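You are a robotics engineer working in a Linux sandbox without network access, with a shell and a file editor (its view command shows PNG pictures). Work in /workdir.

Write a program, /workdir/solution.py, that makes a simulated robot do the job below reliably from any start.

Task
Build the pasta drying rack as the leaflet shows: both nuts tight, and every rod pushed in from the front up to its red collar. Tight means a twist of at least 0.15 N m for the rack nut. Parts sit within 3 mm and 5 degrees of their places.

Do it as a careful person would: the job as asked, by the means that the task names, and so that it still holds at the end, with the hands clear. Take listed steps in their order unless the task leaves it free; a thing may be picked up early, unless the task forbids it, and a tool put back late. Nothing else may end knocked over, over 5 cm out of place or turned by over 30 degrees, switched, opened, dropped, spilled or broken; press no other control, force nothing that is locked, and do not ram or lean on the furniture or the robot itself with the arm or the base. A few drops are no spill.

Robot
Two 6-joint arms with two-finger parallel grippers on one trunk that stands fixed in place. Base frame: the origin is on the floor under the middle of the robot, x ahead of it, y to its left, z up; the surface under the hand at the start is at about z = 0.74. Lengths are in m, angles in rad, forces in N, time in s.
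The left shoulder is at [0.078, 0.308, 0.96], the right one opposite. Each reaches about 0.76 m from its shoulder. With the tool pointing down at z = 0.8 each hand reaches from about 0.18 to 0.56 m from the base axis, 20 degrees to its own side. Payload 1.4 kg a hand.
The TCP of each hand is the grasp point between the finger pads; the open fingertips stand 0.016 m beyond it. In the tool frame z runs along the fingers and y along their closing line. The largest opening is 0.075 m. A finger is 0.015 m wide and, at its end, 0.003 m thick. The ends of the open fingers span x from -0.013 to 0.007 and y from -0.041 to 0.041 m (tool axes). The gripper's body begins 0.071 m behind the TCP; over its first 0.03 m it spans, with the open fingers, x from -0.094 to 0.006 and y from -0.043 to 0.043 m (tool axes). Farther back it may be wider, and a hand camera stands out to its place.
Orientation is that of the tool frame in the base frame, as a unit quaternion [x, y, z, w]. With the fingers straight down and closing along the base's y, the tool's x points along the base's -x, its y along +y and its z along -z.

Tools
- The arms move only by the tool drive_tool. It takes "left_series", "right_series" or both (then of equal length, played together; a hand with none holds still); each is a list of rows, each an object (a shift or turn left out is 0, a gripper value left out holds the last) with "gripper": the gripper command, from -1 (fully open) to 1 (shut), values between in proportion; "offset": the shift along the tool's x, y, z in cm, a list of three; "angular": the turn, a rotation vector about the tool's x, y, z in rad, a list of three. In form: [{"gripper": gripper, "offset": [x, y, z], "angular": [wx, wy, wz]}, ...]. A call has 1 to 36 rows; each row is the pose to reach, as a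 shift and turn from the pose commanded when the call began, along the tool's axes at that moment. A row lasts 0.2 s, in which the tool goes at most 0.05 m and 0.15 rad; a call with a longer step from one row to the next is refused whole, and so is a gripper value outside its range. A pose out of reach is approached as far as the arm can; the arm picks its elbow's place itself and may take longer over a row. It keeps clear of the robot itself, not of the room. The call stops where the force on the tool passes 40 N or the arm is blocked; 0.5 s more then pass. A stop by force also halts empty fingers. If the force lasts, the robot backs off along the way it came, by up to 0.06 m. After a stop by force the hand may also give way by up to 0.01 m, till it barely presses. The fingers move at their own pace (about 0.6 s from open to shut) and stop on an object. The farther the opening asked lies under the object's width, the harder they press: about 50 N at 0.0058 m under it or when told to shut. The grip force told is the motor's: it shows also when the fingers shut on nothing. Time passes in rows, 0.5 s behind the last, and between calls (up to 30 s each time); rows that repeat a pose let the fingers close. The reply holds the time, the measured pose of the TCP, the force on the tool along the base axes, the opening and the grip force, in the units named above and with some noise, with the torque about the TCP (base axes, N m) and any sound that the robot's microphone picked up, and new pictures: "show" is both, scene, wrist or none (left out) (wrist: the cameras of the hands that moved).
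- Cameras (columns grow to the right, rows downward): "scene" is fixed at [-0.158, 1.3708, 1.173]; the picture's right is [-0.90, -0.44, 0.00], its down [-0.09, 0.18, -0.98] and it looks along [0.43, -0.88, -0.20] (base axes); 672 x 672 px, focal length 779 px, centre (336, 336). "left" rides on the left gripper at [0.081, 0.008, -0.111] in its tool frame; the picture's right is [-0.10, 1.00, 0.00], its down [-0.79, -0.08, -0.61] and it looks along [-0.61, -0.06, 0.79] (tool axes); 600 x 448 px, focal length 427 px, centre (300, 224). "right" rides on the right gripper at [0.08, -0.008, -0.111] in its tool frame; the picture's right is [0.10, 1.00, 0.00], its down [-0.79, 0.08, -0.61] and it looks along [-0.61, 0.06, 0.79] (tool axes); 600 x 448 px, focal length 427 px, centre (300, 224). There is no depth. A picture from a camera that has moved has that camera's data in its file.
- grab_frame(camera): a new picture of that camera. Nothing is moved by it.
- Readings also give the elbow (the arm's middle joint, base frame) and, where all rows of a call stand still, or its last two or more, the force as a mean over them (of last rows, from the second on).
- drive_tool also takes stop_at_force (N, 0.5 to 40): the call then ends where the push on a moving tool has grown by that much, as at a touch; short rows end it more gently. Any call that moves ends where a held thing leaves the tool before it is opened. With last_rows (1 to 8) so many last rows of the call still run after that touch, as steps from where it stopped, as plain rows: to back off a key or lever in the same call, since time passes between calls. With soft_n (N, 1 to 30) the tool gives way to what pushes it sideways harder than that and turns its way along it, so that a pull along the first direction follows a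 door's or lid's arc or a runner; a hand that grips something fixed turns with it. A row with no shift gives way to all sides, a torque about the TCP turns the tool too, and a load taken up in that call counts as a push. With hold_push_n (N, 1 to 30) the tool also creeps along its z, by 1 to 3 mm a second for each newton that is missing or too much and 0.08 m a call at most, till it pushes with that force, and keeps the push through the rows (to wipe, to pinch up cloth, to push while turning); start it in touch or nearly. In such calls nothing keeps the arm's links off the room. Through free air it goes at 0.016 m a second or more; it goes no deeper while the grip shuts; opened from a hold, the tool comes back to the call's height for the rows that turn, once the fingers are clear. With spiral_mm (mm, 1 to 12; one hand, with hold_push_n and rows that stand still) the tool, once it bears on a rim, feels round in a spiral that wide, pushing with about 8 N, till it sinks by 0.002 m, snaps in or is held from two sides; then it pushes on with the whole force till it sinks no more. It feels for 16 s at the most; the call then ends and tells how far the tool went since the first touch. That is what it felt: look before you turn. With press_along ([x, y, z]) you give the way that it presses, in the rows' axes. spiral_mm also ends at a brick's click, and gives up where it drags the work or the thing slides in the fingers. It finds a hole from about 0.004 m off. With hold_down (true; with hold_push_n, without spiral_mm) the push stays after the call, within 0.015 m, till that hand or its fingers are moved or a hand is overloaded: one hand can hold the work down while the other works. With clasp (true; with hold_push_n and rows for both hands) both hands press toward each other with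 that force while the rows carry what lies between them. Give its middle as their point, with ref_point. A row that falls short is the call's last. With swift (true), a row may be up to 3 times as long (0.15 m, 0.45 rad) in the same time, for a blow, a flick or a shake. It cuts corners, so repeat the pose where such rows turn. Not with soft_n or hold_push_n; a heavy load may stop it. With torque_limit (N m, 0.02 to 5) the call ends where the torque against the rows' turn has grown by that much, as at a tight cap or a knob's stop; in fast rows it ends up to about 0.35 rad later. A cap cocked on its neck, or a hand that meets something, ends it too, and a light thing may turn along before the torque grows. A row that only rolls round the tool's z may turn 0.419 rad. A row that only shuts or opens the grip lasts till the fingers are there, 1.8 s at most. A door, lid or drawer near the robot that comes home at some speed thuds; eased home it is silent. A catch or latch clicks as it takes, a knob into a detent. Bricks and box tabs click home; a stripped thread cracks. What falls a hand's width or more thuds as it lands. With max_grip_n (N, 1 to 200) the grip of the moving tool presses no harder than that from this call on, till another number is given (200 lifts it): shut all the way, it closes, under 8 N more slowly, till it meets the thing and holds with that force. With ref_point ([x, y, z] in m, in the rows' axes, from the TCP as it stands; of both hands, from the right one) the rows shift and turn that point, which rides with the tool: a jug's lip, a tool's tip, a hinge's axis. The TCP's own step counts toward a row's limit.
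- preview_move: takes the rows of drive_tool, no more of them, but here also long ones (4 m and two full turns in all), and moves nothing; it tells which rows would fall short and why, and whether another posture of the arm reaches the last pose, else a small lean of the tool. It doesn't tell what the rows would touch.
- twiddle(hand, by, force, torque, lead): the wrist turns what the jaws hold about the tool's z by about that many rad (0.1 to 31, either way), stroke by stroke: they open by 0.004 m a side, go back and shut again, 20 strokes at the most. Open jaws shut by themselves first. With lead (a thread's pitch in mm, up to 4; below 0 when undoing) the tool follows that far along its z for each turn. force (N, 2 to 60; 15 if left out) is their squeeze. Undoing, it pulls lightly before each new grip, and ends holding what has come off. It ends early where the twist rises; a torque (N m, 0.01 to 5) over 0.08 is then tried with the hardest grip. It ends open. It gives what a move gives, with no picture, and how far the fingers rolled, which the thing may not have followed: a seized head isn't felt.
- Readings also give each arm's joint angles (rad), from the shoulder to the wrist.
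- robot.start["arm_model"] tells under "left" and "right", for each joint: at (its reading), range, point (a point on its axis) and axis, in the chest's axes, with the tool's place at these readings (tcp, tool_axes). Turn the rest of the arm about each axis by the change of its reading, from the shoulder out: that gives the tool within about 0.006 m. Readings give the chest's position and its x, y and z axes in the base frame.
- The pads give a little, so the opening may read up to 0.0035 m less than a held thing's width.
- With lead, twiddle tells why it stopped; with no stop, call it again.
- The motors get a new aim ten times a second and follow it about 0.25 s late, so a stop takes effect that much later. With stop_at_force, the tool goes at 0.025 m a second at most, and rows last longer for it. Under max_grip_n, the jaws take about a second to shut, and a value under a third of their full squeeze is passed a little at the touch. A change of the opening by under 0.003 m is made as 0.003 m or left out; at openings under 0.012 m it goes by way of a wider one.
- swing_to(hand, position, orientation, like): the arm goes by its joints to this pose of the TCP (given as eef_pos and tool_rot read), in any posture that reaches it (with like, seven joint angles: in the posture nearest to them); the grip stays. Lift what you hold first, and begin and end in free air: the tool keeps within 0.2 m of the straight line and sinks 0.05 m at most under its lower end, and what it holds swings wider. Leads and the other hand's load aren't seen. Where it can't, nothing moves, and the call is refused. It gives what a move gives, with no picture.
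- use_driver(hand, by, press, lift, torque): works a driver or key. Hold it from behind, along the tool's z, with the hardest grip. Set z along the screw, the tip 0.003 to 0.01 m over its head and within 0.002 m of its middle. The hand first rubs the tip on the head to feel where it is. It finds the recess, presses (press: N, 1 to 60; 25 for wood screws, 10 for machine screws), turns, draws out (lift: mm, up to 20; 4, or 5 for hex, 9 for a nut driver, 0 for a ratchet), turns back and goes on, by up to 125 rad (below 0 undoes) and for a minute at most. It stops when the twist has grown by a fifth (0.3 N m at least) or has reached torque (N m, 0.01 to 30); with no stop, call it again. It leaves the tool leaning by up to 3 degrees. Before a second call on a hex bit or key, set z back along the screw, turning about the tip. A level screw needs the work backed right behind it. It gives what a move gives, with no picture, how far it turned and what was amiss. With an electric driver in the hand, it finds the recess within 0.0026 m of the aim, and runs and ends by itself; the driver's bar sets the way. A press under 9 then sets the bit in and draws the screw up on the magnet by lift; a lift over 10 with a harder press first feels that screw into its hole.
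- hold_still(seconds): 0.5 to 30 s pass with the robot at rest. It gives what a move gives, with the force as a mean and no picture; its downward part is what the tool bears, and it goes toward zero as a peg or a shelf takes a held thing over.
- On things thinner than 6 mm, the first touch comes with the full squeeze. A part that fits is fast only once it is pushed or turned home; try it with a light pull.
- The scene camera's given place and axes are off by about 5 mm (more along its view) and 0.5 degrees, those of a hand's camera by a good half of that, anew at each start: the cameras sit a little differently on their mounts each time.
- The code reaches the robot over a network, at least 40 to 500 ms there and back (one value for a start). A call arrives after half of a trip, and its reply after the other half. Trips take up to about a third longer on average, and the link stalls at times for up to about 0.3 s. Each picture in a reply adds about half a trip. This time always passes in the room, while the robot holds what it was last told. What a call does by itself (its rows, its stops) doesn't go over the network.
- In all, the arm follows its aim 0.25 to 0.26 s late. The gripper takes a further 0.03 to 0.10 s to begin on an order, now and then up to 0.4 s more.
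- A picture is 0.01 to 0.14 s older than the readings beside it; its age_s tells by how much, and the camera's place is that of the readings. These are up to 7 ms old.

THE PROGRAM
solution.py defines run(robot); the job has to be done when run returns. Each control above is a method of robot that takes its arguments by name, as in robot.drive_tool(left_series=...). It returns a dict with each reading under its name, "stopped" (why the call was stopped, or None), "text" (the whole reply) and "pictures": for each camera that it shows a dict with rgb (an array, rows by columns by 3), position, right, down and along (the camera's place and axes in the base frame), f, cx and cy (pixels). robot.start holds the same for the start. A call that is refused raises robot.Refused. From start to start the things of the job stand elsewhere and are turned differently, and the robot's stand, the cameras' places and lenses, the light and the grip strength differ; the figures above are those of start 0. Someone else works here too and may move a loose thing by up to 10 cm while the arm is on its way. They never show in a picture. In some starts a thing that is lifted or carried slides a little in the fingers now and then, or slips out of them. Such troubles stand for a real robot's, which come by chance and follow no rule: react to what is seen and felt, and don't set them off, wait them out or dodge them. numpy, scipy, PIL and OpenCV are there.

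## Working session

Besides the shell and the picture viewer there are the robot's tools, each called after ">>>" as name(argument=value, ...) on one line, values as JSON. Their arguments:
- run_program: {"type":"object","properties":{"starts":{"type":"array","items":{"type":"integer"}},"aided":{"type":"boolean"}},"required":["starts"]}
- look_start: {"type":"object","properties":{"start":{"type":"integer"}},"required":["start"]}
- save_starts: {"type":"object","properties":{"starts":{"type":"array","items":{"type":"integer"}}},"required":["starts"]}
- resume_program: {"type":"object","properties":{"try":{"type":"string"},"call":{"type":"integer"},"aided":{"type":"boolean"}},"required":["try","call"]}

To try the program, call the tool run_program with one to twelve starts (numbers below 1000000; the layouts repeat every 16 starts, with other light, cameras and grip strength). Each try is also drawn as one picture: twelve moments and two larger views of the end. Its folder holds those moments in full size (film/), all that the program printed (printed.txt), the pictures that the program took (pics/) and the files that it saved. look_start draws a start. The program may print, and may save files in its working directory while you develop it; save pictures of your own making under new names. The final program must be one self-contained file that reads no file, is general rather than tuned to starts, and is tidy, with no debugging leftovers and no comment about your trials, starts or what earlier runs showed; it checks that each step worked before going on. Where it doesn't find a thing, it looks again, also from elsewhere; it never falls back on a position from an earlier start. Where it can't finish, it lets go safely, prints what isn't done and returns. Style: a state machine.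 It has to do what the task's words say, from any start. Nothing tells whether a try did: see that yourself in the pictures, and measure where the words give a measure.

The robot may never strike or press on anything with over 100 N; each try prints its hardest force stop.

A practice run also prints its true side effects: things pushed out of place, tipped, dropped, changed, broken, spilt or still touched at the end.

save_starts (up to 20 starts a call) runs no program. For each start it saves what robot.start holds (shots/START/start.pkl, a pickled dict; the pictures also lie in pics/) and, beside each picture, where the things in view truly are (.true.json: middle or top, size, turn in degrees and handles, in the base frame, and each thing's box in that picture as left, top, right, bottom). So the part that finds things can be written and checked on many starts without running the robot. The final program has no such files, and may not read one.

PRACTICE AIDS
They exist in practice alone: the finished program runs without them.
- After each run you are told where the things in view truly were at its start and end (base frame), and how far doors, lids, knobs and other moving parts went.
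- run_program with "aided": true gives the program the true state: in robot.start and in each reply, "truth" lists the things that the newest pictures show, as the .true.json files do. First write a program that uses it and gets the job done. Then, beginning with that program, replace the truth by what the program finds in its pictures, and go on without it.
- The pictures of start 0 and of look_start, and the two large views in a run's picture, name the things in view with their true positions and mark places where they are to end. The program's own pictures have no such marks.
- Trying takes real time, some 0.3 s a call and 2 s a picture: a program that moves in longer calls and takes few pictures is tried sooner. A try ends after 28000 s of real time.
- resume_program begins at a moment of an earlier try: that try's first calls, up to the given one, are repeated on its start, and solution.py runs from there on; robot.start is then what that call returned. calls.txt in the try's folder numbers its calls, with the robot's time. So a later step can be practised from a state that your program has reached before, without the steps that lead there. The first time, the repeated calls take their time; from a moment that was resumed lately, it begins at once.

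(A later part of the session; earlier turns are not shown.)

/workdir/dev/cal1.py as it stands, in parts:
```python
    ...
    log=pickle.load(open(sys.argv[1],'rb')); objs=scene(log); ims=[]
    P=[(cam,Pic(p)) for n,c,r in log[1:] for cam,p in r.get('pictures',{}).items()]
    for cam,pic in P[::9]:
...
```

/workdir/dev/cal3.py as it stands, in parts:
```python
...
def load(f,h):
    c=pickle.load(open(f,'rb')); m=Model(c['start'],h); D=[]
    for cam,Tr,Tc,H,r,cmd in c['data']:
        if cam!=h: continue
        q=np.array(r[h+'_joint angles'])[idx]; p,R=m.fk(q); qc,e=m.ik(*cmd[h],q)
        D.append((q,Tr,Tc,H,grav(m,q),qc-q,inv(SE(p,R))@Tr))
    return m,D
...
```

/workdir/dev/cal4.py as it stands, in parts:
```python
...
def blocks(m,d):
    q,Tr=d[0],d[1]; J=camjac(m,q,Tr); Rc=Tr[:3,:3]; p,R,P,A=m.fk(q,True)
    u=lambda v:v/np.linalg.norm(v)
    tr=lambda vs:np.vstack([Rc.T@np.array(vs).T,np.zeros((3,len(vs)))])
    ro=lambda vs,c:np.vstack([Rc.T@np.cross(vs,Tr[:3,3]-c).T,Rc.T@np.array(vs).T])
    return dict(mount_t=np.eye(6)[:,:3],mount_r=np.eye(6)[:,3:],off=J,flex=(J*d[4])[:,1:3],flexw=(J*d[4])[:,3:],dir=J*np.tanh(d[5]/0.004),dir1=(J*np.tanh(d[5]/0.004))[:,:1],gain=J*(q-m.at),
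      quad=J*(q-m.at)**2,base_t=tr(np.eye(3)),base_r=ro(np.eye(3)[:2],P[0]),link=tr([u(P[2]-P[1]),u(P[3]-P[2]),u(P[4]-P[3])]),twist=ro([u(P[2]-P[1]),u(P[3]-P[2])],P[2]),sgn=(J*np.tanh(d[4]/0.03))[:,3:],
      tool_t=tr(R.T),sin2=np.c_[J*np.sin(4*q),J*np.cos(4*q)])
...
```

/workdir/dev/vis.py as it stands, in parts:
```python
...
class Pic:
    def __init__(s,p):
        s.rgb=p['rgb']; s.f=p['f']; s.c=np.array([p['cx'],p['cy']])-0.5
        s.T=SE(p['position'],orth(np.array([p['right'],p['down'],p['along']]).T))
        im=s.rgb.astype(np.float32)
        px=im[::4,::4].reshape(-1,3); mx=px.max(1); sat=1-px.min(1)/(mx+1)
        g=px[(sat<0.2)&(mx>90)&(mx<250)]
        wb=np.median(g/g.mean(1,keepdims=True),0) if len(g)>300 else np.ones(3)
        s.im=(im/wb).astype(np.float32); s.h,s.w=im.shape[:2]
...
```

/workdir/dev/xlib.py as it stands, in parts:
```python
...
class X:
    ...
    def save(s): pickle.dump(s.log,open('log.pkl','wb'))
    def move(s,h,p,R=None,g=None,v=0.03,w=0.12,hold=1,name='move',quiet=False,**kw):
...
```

```bash
mkdir -p /workdir/src && cd /workdir/src && cat > 10_base.py <<'E'
"""Builds the pasta drying rack: two posts, the beam, two nuts, nine rods.

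The arms' readings are off by degrees, so the program keeps one Kalman filter over the errors of the
arms and cameras and the poses of all parts. Every picture updates it by fitting the parts' outlines.
Motions are planned in the filter's frame, in which the table top is level. A state machine (class
Job) takes the leaflet's steps in order and checks each one before it goes on.
"""
import itertools

import cv2
import numpy as np
from scipy.spatial import ConvexHull
from scipy.spatial.transform import Rotation

SIDES = ("left", "right")
EX, EY, EZ = np.eye(3)
DEG = np.pi / 180

# Sizes of the parts (m).
TABLE = 0.74
BASE_SIZE = np.array([0.43, 0.11, 0.028])
BEAM_SIZE = np.array([0.41, 0.03, 0.024])
REST_SIZE = np.array([0.26, 0.056, 0.026])
HALF_SPAN, SOCKET = 0.186, 0.0193
POST_SIDE, POST_LENGTH = 0.026, 0.19
TENON_SIDE, TENON_LENGTH = 0.0185, 0.018
STUD_RADIUS, STUD_LENGTH = 0.003, 0.036
NUT_RADIUS, NUT_HEIGHT = 0.0138, 0.02
ROD_RADIUS, ROD_HALF, ROD_LEVEL = 0.005, 0.12, TABLE + 0.019
COLLAR_RADIUS, COLLAR_BACK, COLLAR_FRONT = 0.008, -0.021, -0.015
HOLES = 0.038 * np.arange(-4, 5)
MAX_OPENING = 0.075


class Setback(Exception):
    """A step did not work."""


# ---------------------------------------------------------------- geometry

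def turn(vector):
    return cv2.Rodrigues(np.array(vector, float).reshape(3, 1))[0]


def rotvec(matrix):
    return Rotation.from_matrix(matrix).as_rotvec()


def pose(position=(0, 0, 0), rotation=None):
    result = np.eye(4)
    result[:3, 3] = position
    if rotation is not None:
        result[:3, :3] = rotation
    return result


def nudge(six):
    return pose(six[:3], turn(six[3:]))


def inverse(frame):
    return pose(-frame[:3, :3].T @ frame[:3, 3], frame[:3, :3].T)


def apply(frame, points):
    return np.asarray(points) @ frame[:3, :3].T + frame[:3, 3]


def shifted(frame, shift):
    return pose(frame[:3, 3] + shift, frame[:3, :3])


def turned(frame, vector, pivot):
    rotation = turn(vector)
    return pose(pivot - rotation @ pivot, rotation) @ frame


def difference(goal, frame):
    """Shift and rotation vector, in world axes, that take frame to goal."""
    return np.r_[goal[:3, 3] - frame[:3, 3], rotvec(goal[:3, :3] @ frame[:3, :3].T)]


def cross(a, b):
    a, b = np.asarray(a), np.asarray(b)
    return a[..., [1, 2, 0]] * b[..., [2, 0, 1]] - a[..., [2, 0, 1]] * b[..., [1, 2, 0]]


def adjoint(frame):
    """Maps a small motion in the frame's own axes to a twist about the world's origin."""
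    result = np.zeros((6, 6))
    result[:3, :3] = result[3:, 3:] = frame[:3, :3]
    result[:3, 3:] = cross(frame[:3, 3], frame[:3, :3].T).T
    return result


def norm(vector):
    return float(np.linalg.norm(vector))


def unit(vector):
    return np.asarray(vector) / (np.linalg.norm(vector, axis=-1, keepdims=True) + 1e-12)


def heading(vector):
    return float(np.arctan2(vector[1], vector[0]))


def wrap(angle, period=2 * np.pi):
    return (angle + period / 2) % period - period / 2


def ramp(value, zero, one):
    return np.clip((value - zero) / (one - zero), 0, 1)


def flat(x, y, z, yaw):
    return pose((x, y, z), turn(yaw * EZ))


def hand_axes(yaw, pitch, roll=0.0):
    """Fingers down and closing along y, then leant forward by pitch and swung round by yaw."""
    return turn(yaw * EZ) @ turn(-pitch * EY) @ np.diag([-1.0, 1, -1]) @ turn(roll * EZ)


def corners(low, high):
    return np.array(list(itertools.product(*zip(low, high))), float)


def prism(start, end, radius):
    axis = unit(np.subtract(end, start))
    side = unit(cross(axis, np.eye(3)[np.argmin(np.abs(axis))]))
    angles = np.arange(8)[:, None] * np.pi / 4
    ring = radius * (np.cos(angles) * side + np.sin(angles) * cross(axis, side))
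    return np.vstack([ring + start, ring + end])


E
cat > 20_vision.py <<'E'
# ---------------------------------------------------------------- pictures and outlines

def likeness(colours, kind):
    """How well white-balanced colours fit a material, from 0 to 1."""
    red, green, blue = (colours[..., i] + 3 for i in range(3))
    warm, yellow = np.log(red / green), np.log(green / blue)
    if kind == "wood":
        return ramp(yellow, 0.15, 0.3) * ramp(warm, 0.05, 0.12) * ramp(warm - yellow, 0.15, 0.0)
    if kind == "brown":
        return (ramp(warm, 0.05, 0.18) * ramp(warm - yellow, -0.12, 0.0) * ramp(red, 190, 150)
                * ramp(warm - yellow, 0.8, 0.6))
    if kind == "red":
        return ramp(warm, 0.5, 0.75) * ramp(warm - yellow, 0.35, 0.55)
    if kind == "green":
        return ramp(warm, -0.15, -0.35) * ramp(yellow, -0.05, 0.05)
    return ramp(np.abs(warm), 0.2, 0.1) * ramp(np.abs(yellow), 0.25, 0.15) * ramp(green, 115, 85)


def camera_pose(data):
    axes = Rotation.from_matrix(np.array([data["right"], data["down"], data["along"]]).T)
    return pose(data["position"], axes.as_matrix())


class Picture:
    def __init__(self, camera, data):
        self.camera = camera
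        self.focal = data["f"]
        self.centre = np.array([data["cx"], data["cy"]]) - 0.5
        self.told = self.frame = camera_pose(data)
        image = np.asarray(data["rgb"], np.float32)
        pixels = image[::4, ::4].reshape(-1, 3)
        top = pixels.max(1)
        grey = pixels[(pixels.min(1) > 0.8 * top) & (top > 90) & (top < 250)]
        cast = np.median(grey / grey.mean(1, keepdims=True), 0) if len(grey) > 300 else 1
        self.image = (image / cast).astype(np.float32)
        self.free = np.ones(image.shape[:2], np.uint8)

    def project(self, points):
        """Pixels of points that are given in the camera's axes."""
        return self.centre + self.focal * points[..., :2] / np.maximum(points[..., 2:], 1e-3)

    def sample(self, pixels, layer=None, outside=cv2.BORDER_REPLICATE):
        layer = self.image if layer is None else layer
        return cv2.remap(layer, pixels.astype(np.float32), None, cv2.INTER_LINEAR, borderMode=outside)

    def is_free(self, pixels):
        return self.sample(pixels.reshape(len(pixels), -1, 2), self.free,
                           cv2.BORDER_CONSTANT).reshape(pixels.shape[:-1]) > 0

    def mask_out(self, hulls, margin):
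        """Marks the pixels that the robot covers."""
        self.free[:] = 0
        self.free[2:-2, 2:-2] = 1
        for points in hulls:
            points = apply(inverse(self.frame), points)
            front, back = points[points[:, 2] > 0.02], points[points[:, 2] <= 0.02]
            if len(front):
                share = (front[:, None, 2:] - 0.02) / (front[:, None, 2:] - back[:, 2:])
                cut = (front[:, None] + share * (back - front[:, None])).reshape(-1, 3)
                outline = cv2.convexHull(self.project(np.vstack([front, cut])).round().astype(np.int32))
                cv2.fillConvexPoly(self.free, outline, 0)
        self.free = cv2.erode(self.free, np.ones((2 * margin + 1,) * 2, np.uint8))

    def find_edges(self, pixels, normals, kind, outer, reach):
        """Offsets and scores of the best edges of a material along each normal."""
        along = np.arange(-reach - 4, reach + 4.01, 0.5)
        line = pixels[:, None] + along[:, None] * normals[:, None]
        tangents = normals[:, None, ::-1] * [1, -1]
        colours = sum(self.sample(line + k * tangents) for k in (-1.5, 0, 1.5)) / 3
        colours = cv2.GaussianBlur(colours, (5, 1), 1.0)
        slope = np.linalg.norm(colours[:, 9:-7] - colours[:, 7:-9], axis=2)
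        alike = likeness(colours, kind)
        score = ramp(slope / (colours[:, 8:-8].mean(2) + 20), 0.02, 0.2) ** 0.5
        score *= (alike[:, 1:-15] + alike[:, 3:-13]) / 2
        if outer:
            score *= 1 - 0.45 * (alike[:, 15:-1] + alike[:, 13:-3])
        else:
            score *= colours[:, 4:-12].mean(2) > colours[:, 12:-4].mean(2)
        peak = np.zeros(slope.shape, bool)
        peak[:, 1:-1] = (slope[:, 1:-1] >= slope[:, :-2]) & (slope[:, 1:-1] > slope[:, 2:])
        peak &= slope >= 0.6 * cv2.dilate(slope, np.ones((1, 11), np.uint8))
        peak &= self.is_free(line[:, 8:-8])
        fine = np.zeros_like(slope)
        bend = np.minimum(slope[:, :-2] - 2 * slope[:, 1:-1] + slope[:, 2:], -1e-6)
        fine[:, 1:-1] = 0.25 * (slope[:, :-2] - slope[:, 2:]) / bend
        best = np.argsort(-score * peak, 1)[:, :4]
        return (np.take_along_axis(along[8:-8] + fine * peak, best, 1),
                np.take_along_axis(score * peak, best, 1))


class Shape:
    """A piece of a part. outline(eye) gives edge points, their directions and outward directions."""
    outer = True
    half = None

    def __init__(self, kind, frame):
        self.kind, self.frame = kind, frame

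    def hides(self, eye, points):
        rays = points - eye + 1e-12
        near, far = (-self.half - eye) / rays, (self.half - eye) / rays
        enter, leave = np.minimum(near, far).max(1), np.maximum(near, far).min(1)
        return (enter < leave) & (leave > 0) & (enter < 1 - 0.002 / np.linalg.norm(rays, axis=1))

    def distance(self, points):
        excess = np.abs(points) - self.half
        return np.linalg.norm(np.maximum(excess, 0), axis=1) + np.minimum(excess.max(1), 0)

    def cloud(self):
        ticks = [np.linspace(-h, h, int(2 * h / 0.012) + 2) for h in self.half]
        points = np.array(list(itertools.product(*ticks)))
        return points[(np.abs(np.abs(points) - self.half) < 1e-9).sum(1) >= 2]


class Box(Shape):
    def __init__(self, kind, size, centre=(0, 0, 0), bevel=0.0015, spacing=0.007):
        super().__init__(kind, pose(centre))
        self.half, self.bevel, self.spacing = np.array(size) / 2, bevel, spacing

    def outline(self, eye):
        pieces = []
        for k, a, b in itertools.product(range(3), (-1, 1), (-1, 1)):
            i, j = (k + 1) % 3, (k + 2) % 3
            if (a * eye[i] > self.half[i]) == (b * eye[j] > self.half[j]):
                continue
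            along, out = np.eye(3)[k], a * np.eye(3)[i] + b * np.eye(3)[j]
            middle = out * (self.half - self.bevel)
            normal = unit(cross(along, middle - eye))
            normal *= np.sign(normal @ out)
            count = max(4, int(2 * self.half[k] / self.spacing))
            steps = np.linspace(-1, 1, count)[:, None] * (self.half[k] - 0.003)
            pieces.append((middle + self.bevel * normal + steps * along,
                           np.tile(along, (count, 1)), np.tile(normal, (count, 1))))
        return pieces


class Cylinder(Shape):
    def __init__(self, kind, radius, low, high, axes=None, ends=True):
        super().__init__(kind, pose(rotation=axes) @ pose((0, 0, (low + high) / 2)))
        self.radius, self.ends = radius, ends
        self.half = np.array([0.9 * radius, 0.9 * radius, (high - low) / 2])

    def outline(self, eye):
        toward, half = heading(eye), self.half[2]
        wide = np.arccos(min(1, self.radius / (np.hypot(*eye[:2]) + 1e-9)))
        count = max(3, int(half / 0.0035))
        heights = np.linspace(-1, 1, count)[:, None] * (half - min(0.003, half / 2))
        pieces = []
        for angle in (toward - wide, toward + wide):
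            out = np.tile([np.cos(angle), np.sin(angle), 0], (count, 1))
            pieces.append((out * self.radius + heights * EZ, np.tile(EZ, (count, 1)), out))
        for end in (-1, 1) if self.ends else ():
            facing = end * eye[2] > half
            angles = toward + (np.linspace(wide + 0.4, 2 * np.pi - wide - 0.4, 9) if facing
                               else np.linspace(-wide, wide, 7) * 0.7)
            out = np.stack([np.cos(angles), np.sin(angles), 0 * angles], 1)
            pieces.append((out * self.radius + end * half * EZ, cross(EZ, out), out + end * EZ))
        return pieces


class Opening(Shape):
    """The rim of a hole, square or round, in a face whose normal is the frame's z."""
    outer = False

    def __init__(self, kind, width, frame, square=False):
        super().__init__(kind, frame)
        angles = np.repeat(np.arange(4), 5) * np.pi / 2 if square else np.arange(12) * np.pi / 6
        self.out = np.stack([np.cos(angles), np.sin(angles), 0 * angles], 1)
        self.points = self.out * width / 2
        if square:
            self.points += np.tile(np.linspace(-0.32, 0.32, 5), 4)[:, None] * width * cross(EZ, self.out)

    def outline(self, eye):
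        return [(self.points, cross(EZ, self.out), -self.out)] if unit(eye)[2] > 0.3 else []


def shapes_of(kind):
    """Base, beam, rest and rod have their origin in the middle and their length along x; a post has it
    at its shoulder and a nut at its foot, with z up."""
    lengthwise = turn(np.pi / 2 * EY)
    if kind == "base":
        return [Box("brown", BASE_SIZE, bevel=0.001)] + [
            Opening("brown", SOCKET, pose((end * HALF_SPAN, 0, BASE_SIZE[2] / 2)), True) for end in (-1, 1)]
    if kind == "beam":
        return [Box("wood", BEAM_SIZE)]
    if kind == "rest":
        return [Box("dark", REST_SIZE)]
    if kind == "post":
        return [Box("wood", (POST_SIDE, POST_SIDE, POST_LENGTH), (0, 0, POST_LENGTH / 2), 0.002, 0.005),
                Box("wood", (TENON_SIDE, TENON_SIDE, TENON_LENGTH), (0, 0, -TENON_LENGTH / 2), 0.001, 0.003),
                Cylinder(None, STUD_RADIUS, POST_LENGTH, POST_LENGTH + STUD_LENGTH)]
    if kind == "nut":
        return [Cylinder("green", NUT_RADIUS, 0.006, NUT_HEIGHT)]
    return [Cylinder("wood", ROD_RADIUS, -ROD_HALF, ROD_HALF, lengthwise),
            Cylinder("red", COLLAR_RADIUS, COLLAR_BACK, COLLAR_FRONT, lengthwise)]


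E
cat > 30_arm.py <<'E'
# ---------------------------------------------------------------- arms

class Hull:
    def __init__(self, points):
        hull = ConvexHull(points)
        self.points = np.array(points, float)[hull.vertices]
        self.planes = np.unique(hull.equations.round(5), axis=0)
        self.centre = self.points.mean(0)
        self.radius = np.linalg.norm(self.points - self.centre, axis=1).max()

    def distance(self, points):
        near = points[((points - self.centre) ** 2).sum(1) < (self.radius + 0.04) ** 2]
        return (near @ self.planes[:, :3].T + self.planes[:, 3]).max(1).min() if len(near) else 0.04


def finger_hulls(sign):
    def section(z, front, thick):
        return corners((front, 0, z), (0.007, sign * thick, z))
    return [Hull(np.vstack([section(0.016, -0.013, 0.003), section(-0.012, -0.03, 0.008)])),
            Hull(np.vstack([section(-0.012, -0.03, 0.008), section(-0.06, -0.094, 0.025)])),
            Hull(corners((-0.094, -sign * 0.045, -0.072), (0.007, sign * 0.026, -0.058)))]


class Arm:
    """Kinematics, error model and motion of one arm.

    The errors are: shift (3) and tilt (2) of the mount, joint offsets (6), sag of joints 2 to 5 (4),
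    play of joint 1 (1), slop that changes as the joints move (6), and the camera's seat (6)."""
    ERROR_MEAN = np.r_[np.zeros(11), 0.0008, 0, 0.007, 0.012, 0.003, np.zeros(12)]
    ERROR_SPREAD = np.r_[0.012, 0.005, 0.005, 0.01, 0.025, 0.015, 0.02, 0.02, 0.04, 0.04, 0.03,
                         0.0005, 0.0005, 0.003, 0.006, 0.001,
                         0.0008, 0.0005, 0.0005, 0.001, 0.0015, 0.0015, [0.003] * 3, [0.006] * 3]
    SLOP = slice(16, 22)
    FRICTION = np.array([0.005, 0.009, 0.009, 0.007, 0.0055, 0.0065])
    FINGERS = {sign: finger_hulls(sign) for sign in (-1, 1)}

    def __init__(self, robot, side, errors):
        self.robot, self.side, self.errors = robot, side, errors
        self.sign = 1 if side == "left" else -1
        start = robot.start
        model = start["arm_model"][side]
        chest = pose(start["chest position"], np.array(start["chest axes"]).T)
        self.live = [i for i, axis in enumerate(model["axis"]) if any(axis)]
        self.rest, self.limits = np.array(model["at"])[self.live], np.array(model["range"])[self.live]
        self.points = apply(chest, model["point"])[self.live]
        self.axes = unit(np.array(model["axis"])[self.live] @ chest[:3, :3].T)
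        self.tool_rest = chest @ pose(model["tcp"], Rotation.from_matrix(np.array(model["tool_axes"]).T).as_matrix())
        self.seat = inverse(self.tool_rest) @ camera_pose(start["pictures"][side])
        point, out = self.points, unit(self.points[4] - self.tool_rest[:3, 3]) @ self.axes[4]
        self.link_hulls = [(1, Hull(prism(point[1], point[2], 0.045))), (2, Hull(prism(point[2], point[3], 0.05))),
                           (3, Hull(prism(point[3], point[4], 0.04))),
                           (3, Hull(prism(point[4], point[4] + 0.055 * np.sign(out) * self.axes[4], 0.036)))]
        self.hand_hulls = [Hull(corners((-0.094, -0.045, -0.101), (0.007, 0.045, -0.071))),
                           Hull(prism((-0.044, 0, -0.1), (-0.044, 0, -0.205), 0.036))]
        self.camera_hull = Hull(np.vstack([apply(self.seat, corners((-0.016, -0.016, -0.03), (0.016, 0.016, 0))),
                                           prism((-0.02, 0, -0.115), (-0.02, 0, -0.13), 0.008)]))
        self.joints = self.command = self.rest.copy()
        self.play, self.load, self.travel = 0.0, 0.0, np.zeros(6)
        self.read(start)

    def chain(self, joints):
        """Motions of the links from the rest posture, with the joints' points and axes."""
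        links, frame = np.empty((6, 4, 4)), np.eye(4)
        for i in range(6):
            frame = links[i] = frame @ turned(np.eye(4), self.axes[i] * (joints[i] - self.rest[i]), self.points[i])
        rotations = links[:, :3, :3]
        return (links, np.einsum("nij,nj->ni", rotations, self.points) + links[:, :3, 3],
                np.einsum("nij,nj->ni", rotations, self.axes))

    def nominal(self, joints):
        links, points, axes = self.chain(joints)
        return links[5] @ self.tool_rest, points, axes

    def weight_torques(self, joints):
        tool, points, axes = self.nominal(joints)
        places = np.array([points[1], (points[1] + points[2]) / 2, (points[2] + points[3]) / 2, points[4], points[5],
                           apply(tool, (-0.04, 0, -0.085)), tool[:3, 3]])
        weights = 9.81 * np.array([0, 1.3, 1.0, 0.45, 0.4, 0.7, self.load])
        beyond = np.cumsum(weights[::-1])[::-1][:6, None]
        moments = np.cumsum((places * weights[:, None])[::-1], 0)[::-1][:6] - beyond * points
        return (cross(moments, -EZ) * axes).sum(1)

    def true_chain(self, joints, play=None):
        errors = self.errors
        angles = joints + errors[5:11] + errors[self.SLOP]
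        angles[1:5] += errors[11:15] * self.weight_torques(joints)[1:5]
        angles[0] -= errors[15] * (self.play if play is None else play)
        mount = shifted(turned(np.eye(4), np.r_[errors[3:5], 0], self.points[0]), errors[:3])
        links, points, axes = self.chain(angles)
        return mount @ links, apply(mount, points), axes @ mount[:3, :3].T

    def true(self, joints, play=None):
        links, points, axes = self.true_chain(joints, play)
        return links[5] @ self.tool_rest, points, axes

    def tool(self):
        return self.true(self.joints)[0]

    def camera_seat(self):
        return self.seat @ nudge(self.errors[22:])

    def sensitivity(self):
        """The tool's twist for a change in each error."""
        _, points, axes = self.true(self.joints)
        screws = np.hstack([cross(points, axes), axes]).T
        return np.hstack([adjoint(pose(self.points[0]))[:, :5], screws,
                          (screws * self.weight_torques(self.joints))[:, 1:5], -self.play * screws[:, :1], screws,
                          np.zeros((6, 6))])

    def jacobian(self, joints, point=None):
        tool, points, axes = self.true(joints)
        return np.hstack([cross(axes, (tool[:3, 3] if point is None else point) - points), axes]).T

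    def solve(self, goal, seed=None, model=None, margin=0.04):
        """Joint readings at which the tool is at goal, or None."""
        model = model or (lambda joints: self.true(joints, 0))
        if seed is None:
            way = goal[:3, 3] - 0.17 * goal[:3, 2] - self.points[0]
            seed = np.array([self.axes[0, 2] * heading(way), 0.4, 1.4, 0.7, np.pi / 2, 0])
        joints, scale = np.array(seed, float), np.array([1, 1, 1, 0.25, 0.25, 0.25])
        last = np.inf
        for count in range(30):
            tool, points, axes = model(joints)
            miss = difference(goal, tool) * scale
            if norm(miss) < 3e-5:
                return joints
            if count > 7 and norm(miss) > 0.9 * last:
                break
            last = norm(miss)
            slopes = np.hstack([cross(axes, tool[:3, 3] - points), axes]) * scale
            step = np.linalg.solve(slopes @ slopes.T + (1e-6 + 0.02 * last ** 2) * np.eye(6), slopes @ miss)
            joints = np.clip(joints + step / max(1, np.abs(step).max() / 0.5),
                             self.limits[:, 0] + margin, self.limits[:, 1] - margin)
        return None

    def line(self, goals, seed=None, step=0.02):
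        """Joints along straight pieces through the goals, from seed on; None if one is out of reach."""
        path = [self.joints if seed is None else seed]
        frame = self.true(path[0], 0)[0]
        for goal in goals:
            change = difference(goal, frame)
            count = max(1, int(np.ceil(max(norm(change[:3]) / step, norm(change[3:]) / (5 * step)))))
            for share in np.arange(1, count + 1) / count:
                joints = self.solve(pose(frame[:3, 3] + share * change[:3], turn(share * change[3:]) @ frame[:3, :3]),
                                    path[-1], margin=0.015)
                if joints is None or np.abs(joints - path[-1]).max() > 0.5:
                    return None
                path.append(joints)
            frame = goal
        return path[1:]

    def hulls(self, joints=None, opening=None):
        """(frame, hull) of the fingers, the hand, the links and, last, the camera."""
        links = self.true_chain(self.joints if joints is None else joints)[0]
        tool = links[5] @ self.tool_rest
        opening = self.opening if opening is None else opening
        return ([(tool @ pose(sign * opening / 2 * EY), hull) for sign in (-1, 1) for hull in self.FINGERS[sign]]
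                + [(tool, hull) for hull in self.hand_hulls] + [(links[i], hull) for i, hull in self.link_hulls]
                + [(tool, self.camera_hull)])

    def read(self, reply):
        joints = np.array(reply[self.side + "_joint angles"])[self.live]
        tool, points, axes = self.nominal(joints)
        joints += np.linalg.pinv(cross(axes, tool[:3, 3] - points).T) @ (reply[self.side + "_eef_pos"] - tool[:3, 3])
        self.note(joints)
        self.opening = reply[self.side + "_grip_width"]
        self.force = np.array(reply[self.side + "_ft_force"])
        self.torque = np.array(reply[self.side + "_ft_torque"])

    def note(self, joints):
        self.play = float(np.clip(self.play + (joints[0] - self.joints[0]) / 0.003, -1, 1))
        self.travel += np.maximum(np.abs(joints - self.joints) - 0.0005, 0)
        self.joints = joints


E
cat > 40_world.py <<'E'
# ---------------------------------------------------------------- the filter

class Part:
    """frame is relative to parent: None (the world), an arm's tool or another part."""

    def __init__(self, kind, block):
        self.kind, self.block, self.shapes = kind, block, shapes_of(kind)
        self.solids = [shape for shape in self.shapes if shape.half is not None]
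        self.cloud = np.vstack([apply(shape.frame, shape.cloud()) for shape in self.solids])
        self.parent = self.frame = None
        self.expected = self.matched = 0


class World:
    """One Kalman filter over the errors of arms and cameras and the poses of the parts."""
    COUNTS = {"base": 1, "beam": 1, "rest": 1, "post": 2, "nut": 2, "rod": len(HOLES)}

    def __init__(self, robot):
        self.robot = robot
        size = len(Arm.ERROR_MEAN)
        self.blocks = {"left": slice(0, size), "right": slice(size, 2 * size), "scene": slice(2 * size, 2 * size + 6)}
        kinds = [kind for kind, count in self.COUNTS.items() for _ in range(count)]
        self.parts = [Part(kind, slice(2 * size + 6 * i, 2 * size + 6 * i + 6)) for i, kind in enumerate(kinds, 1)]
        self.state = np.r_[Arm.ERROR_MEAN, Arm.ERROR_MEAN, np.zeros(6 + 6 * len(kinds))]
        self.cover = np.diag(np.r_[Arm.ERROR_SPREAD, Arm.ERROR_SPREAD, 0.006, 0.006, 0.012, [0.01] * 3,
                                   np.ones(6 * len(kinds))] ** 2)
        self.arms = {side: Arm(robot, side, self.state[self.blocks[side]]) for side in SIDES}

    def all(self, kind):
        return [part for part in self.parts if part.kind == kind]

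    def known(self):
        return [part for part in self.parts if part.frame is not None]

    def where(self, thing):
        if thing is None:
            return np.eye(4)
        if isinstance(thing, Arm):
            return thing.tool()
        return self.where(thing.parent) @ thing.frame @ nudge(self.state[thing.block])

    def sensitivity(self, thing):
        """The thing's twist for a change in each entry of the state."""
        if isinstance(thing, Part):
            result = self.sensitivity(thing.parent)
            result[:, thing.block] = adjoint(self.where(thing))
            return result
        result = np.zeros((6, len(self.state)))
        if thing is not None:
            result[:, self.blocks[thing.side]] = thing.sensitivity()
        return result

    def doubt(self, thing, other, point):
        """Standard deviations (world axes) of the place and turn of thing, at a point, against other."""
        slopes = adjoint(pose(-np.asarray(point))) @ (self.sensitivity(thing) - self.sensitivity(other))
        return np.sqrt(np.diag(slopes @ self.cover @ slopes.T))

    def put(self, part, frame, spread, parent=None):
        """Starts a part afresh at a world pose, with standard deviations along and about the world's axes."""
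        part.parent, part.frame = parent, inverse(self.where(parent)) @ frame
        self.cover[part.block] = self.cover[:, part.block] = 0
        self.loosen(part, np.maximum(spread, 2e-5))

    def loosen(self, part, spread):
        axes = np.kron(np.eye(2), self.where(part)[:3, :3].T) * spread
        self.cover[part.block, part.block] += axes @ axes.T

    def forget(self, part):
        for child in self.known():
            if child.parent is part:
                self.forget(child)
        part.parent = part.frame = None

    def age(self):
        """Slop is forgotten as the joints move."""
        for side, arm in self.arms.items():
            index = np.arange(len(self.state))[self.blocks[side]][Arm.SLOP]
            keep = np.exp(-arm.travel / 0.15)
            self.state[index] *= keep
            self.cover[index] *= keep[:, None]
            self.cover[:, index] *= keep
            self.cover[index, index] += (1 - keep ** 2) * Arm.ERROR_SPREAD[Arm.SLOP] ** 2
            arm.travel[:] = 0

    def locate(self, picture):
        """Sets the picture's camera pose from the state and returns its sensitivity."""
        arm, block = self.arms.get(picture.camera), self.blocks[picture.camera]
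        picture.frame = arm.tool() @ arm.camera_seat() if arm else picture.told @ nudge(self.state[block])
        result = self.sensitivity(arm)
        result[:, block.stop - 6:block.stop] = adjoint(picture.frame)
        return result

    def grab(self, camera):
        picture = Picture(camera, self.robot.grab_frame(camera=camera)["pictures"][camera])
        arm = self.arms.get(camera)
        if arm:
            joints = arm.solve(picture.told @ inverse(arm.seat), arm.joints, arm.nominal, margin=-0.1)
            arm.note(arm.joints if joints is None else joints)
        self.age()
        self.locate(picture)
        self.mask(picture)
        return picture

    def mask(self, picture):
        hulls = []
        for side, arm in self.arms.items():
            pieces = arm.hulls()
            hulls += [apply(frame, hull.points) for frame, hull in (pieces[:7] if side == picture.camera else pieces)]
        picture.mask_out(hulls, 3)

    def look(self, camera, parts=None):
        picture = self.grab(camera)
        self.update(picture, parts)
        return picture

    def edge_points(self, picture, part, frames):
        """For each of the part's shapes: the visible outline points, their pixels, normals and twist slopes."""
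        eye, to_camera = picture.frame[:3, 3], inverse(picture.frame)
        for shape in part.shapes:
            frame = frames[part] @ shape.frame
            pieces = shape.outline(apply(inverse(frame), eye)) if shape.kind else []
            if not pieces:
                continue
            points, along, out = (np.vstack(column) for column in zip(*pieces))
            points, along, out = apply(frame, points), along @ frame[:3, :3].T, out @ frame[:3, :3].T
            seen = apply(to_camera, points)
            keep = (seen[:, 2] > 0.03) & picture.is_free(picture.project(seen))
            for other, other_frame in frames.items():
                for solid in other.solids if keep.any() and self.may_hide(other_frame, other, eye, points) else ():
                    if solid is not shape:
                        local = inverse(other_frame @ solid.frame)
                        keep &= ~solid.hides(apply(local, eye), apply(local, points))
            if keep.any():
                points, seen = points[keep], seen[keep]
                plane = cross(points - eye, along[keep])
                plane *= np.sign((plane * out[keep]).sum(1))[:, None]
                size = np.linalg.norm((plane @ picture.frame[:3, :2]), axis=1, keepdims=True) + 1e-12
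                slope = plane / size * picture.focal / seen[:, 2:]
                yield (shape, picture.project(seen), plane @ picture.frame[:3, :2] / size,
                       np.hstack([slope, cross(points, slope)]))

    @staticmethod
    def may_hide(frame, part, eye, points):
        rays = unit(points - eye)
        way = frame[:3, 3] - eye
        return (way @ way - (rays @ way) ** 2).min() < (part.cloud ** 2).sum(1).max() * 1.1

    def update(self, picture, parts=None):
        """Fits the outlines to the picture, narrowing the search as the estimate firms up."""
        parts = self.known() if parts is None else parts
        prior, weight = self.state.copy(), np.linalg.inv(self.cover)
        reaches, finished = {}, False
        while not finished:
            camera = self.locate(picture)
            frames = {part: self.where(part) for part in self.known()}
            found = []
            for part in parts:
                part.expected = part.matched = 0
                edges = list(self.edge_points(picture, part, frames))
                if not edges:
                    continue
                relative = self.sensitivity(part) - camera
                slopes = np.vstack([edge[3] for edge in edges])
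                if part not in reaches:
                    blur = np.sqrt(((slopes @ (relative @ self.cover @ relative.T)) * slopes).sum(1))
                    reaches[part] = float(np.clip(3 * np.percentile(blur, 90), 4, 60))
                reach = int(np.ceil(reaches[part]))
                offsets, scores = (np.vstack(column) for column in zip(*(
                    picture.find_edges(pixels, normals, shape.kind, shape.outer, reach)
                    for shape, pixels, normals, _ in edges)))
                found.append((part, relative, slopes, offsets, scores))
            if not found:
                return
            finished = all(reaches[entry[0]] <= 3 for entry in found)
            step = np.zeros(len(prior))
            for share in np.geomspace(0.6, 0.22, 5):
                system, pull = weight.copy(), weight @ (prior - self.state)
                for part, relative, slopes, offsets, scores in found:
                    width, rows = max(0.8, share * reaches[part]), np.arange(len(slopes))
                    misses = offsets - (slopes @ (relative @ step))[:, None]
                    trust = scores / (1 + (misses / width) ** 2) ** 2
                    best = trust.argmax(1)
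                    part.expected = len(rows)
                    part.matched = int(((scores > 0.2) & (np.abs(misses) < 1.5)).any(1).sum())
                    weighted = slopes.T * trust[rows, best] / max(1.2, width) ** 2
                    system += relative.T @ (weighted @ slopes) @ relative
                    pull += relative.T @ (weighted @ offsets[rows, best])
                step = np.linalg.solve(system, pull)
            self.state += step
            reaches = {part: max(3, 0.6 * reach) for part, reach in reaches.items()}
        cover = np.linalg.inv(system)
        self.cover = (cover + cover.T) / 2
        for part in self.known():
            part.frame = part.frame @ nudge(self.state[part.block])
            self.state[part.block] = 0
        self.locate(picture)


E
```

```text
(no output)
```

```bash
cd /workdir/dev && cat > tri.py <<'E'
import pickle,numpy as np
def ray(s,u,v):
    p=pickle.load(open(f'../shots/{s}/start.pkl','rb'))['pictures']['scene']
    d=p['along']+p['right']*(u-p['cx'])/p['f']+p['down']*(v-p['cy'])/p['f']; return p['position'],d/np.linalg.norm(d)
def tri(*obs):
    A=np.zeros((3,3));b=np.zeros(3)
    for o in obs:
        c,d=ray(*o); M=np.eye(3)-np.outer(d,d); A+=M; b+=M@c
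    return np.linalg.solve(A,b).round(3)
print('front top left',tri((0,432,423),(1,481,391),(8,474,424),(9,469,437),(11,474,504)))
print('front bot left',tri((0,433,470),(1,480,429),(8,473,462),(11,471,536)))
print('rear top left',tri((0,630,452),(1,659,399),(8,663,431)))
print('front top right',tri((1,524,260),(8,519,259),(2,587,272),(3,550,311)))
print('mast foot',tri((0,636,366),(1,625,315),(8,624,327)))
print('leaflet near foot',tri((0,41,500),(1,60,512),(8,55,535),(9,81,537),(10,52,622),(11,68,497)))
print('leaflet far foot',tri((0,205,415),(1,214,396),(8,200,428),(9,225,410),(10,240,410),(11,243,378)))
print('leaflet far top',tri((0,133,272),(1,131,241),(8,108,249),(9,135,235),(10,122,213),(11,161,227)))
E
python3 tri.py; python3 -c "
from PIL import Image
import numpy as np
a=np.hstack([np.array(Image.open('/tmp/sc1.png').resize((700,700))),np.array(Image.open('/tmp/sc3.png').resize((700,700)))]); Image.fromarray(a).save('/tmp/a.png')"
```

```text
front top left [0.158 0.44  0.856]
front bot left [0.158 0.424 0.789]
rear top left [-0.085  0.354  0.835]
front top right [ 0.167 -0.621  0.796]
mast foot [-0.052  0.006  0.858]
leaflet near foot [0.779 0.549 0.636]
leaflet far foot [0.684 0.21  0.698]
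leaflet far top [0.838 0.211 0.991]
```

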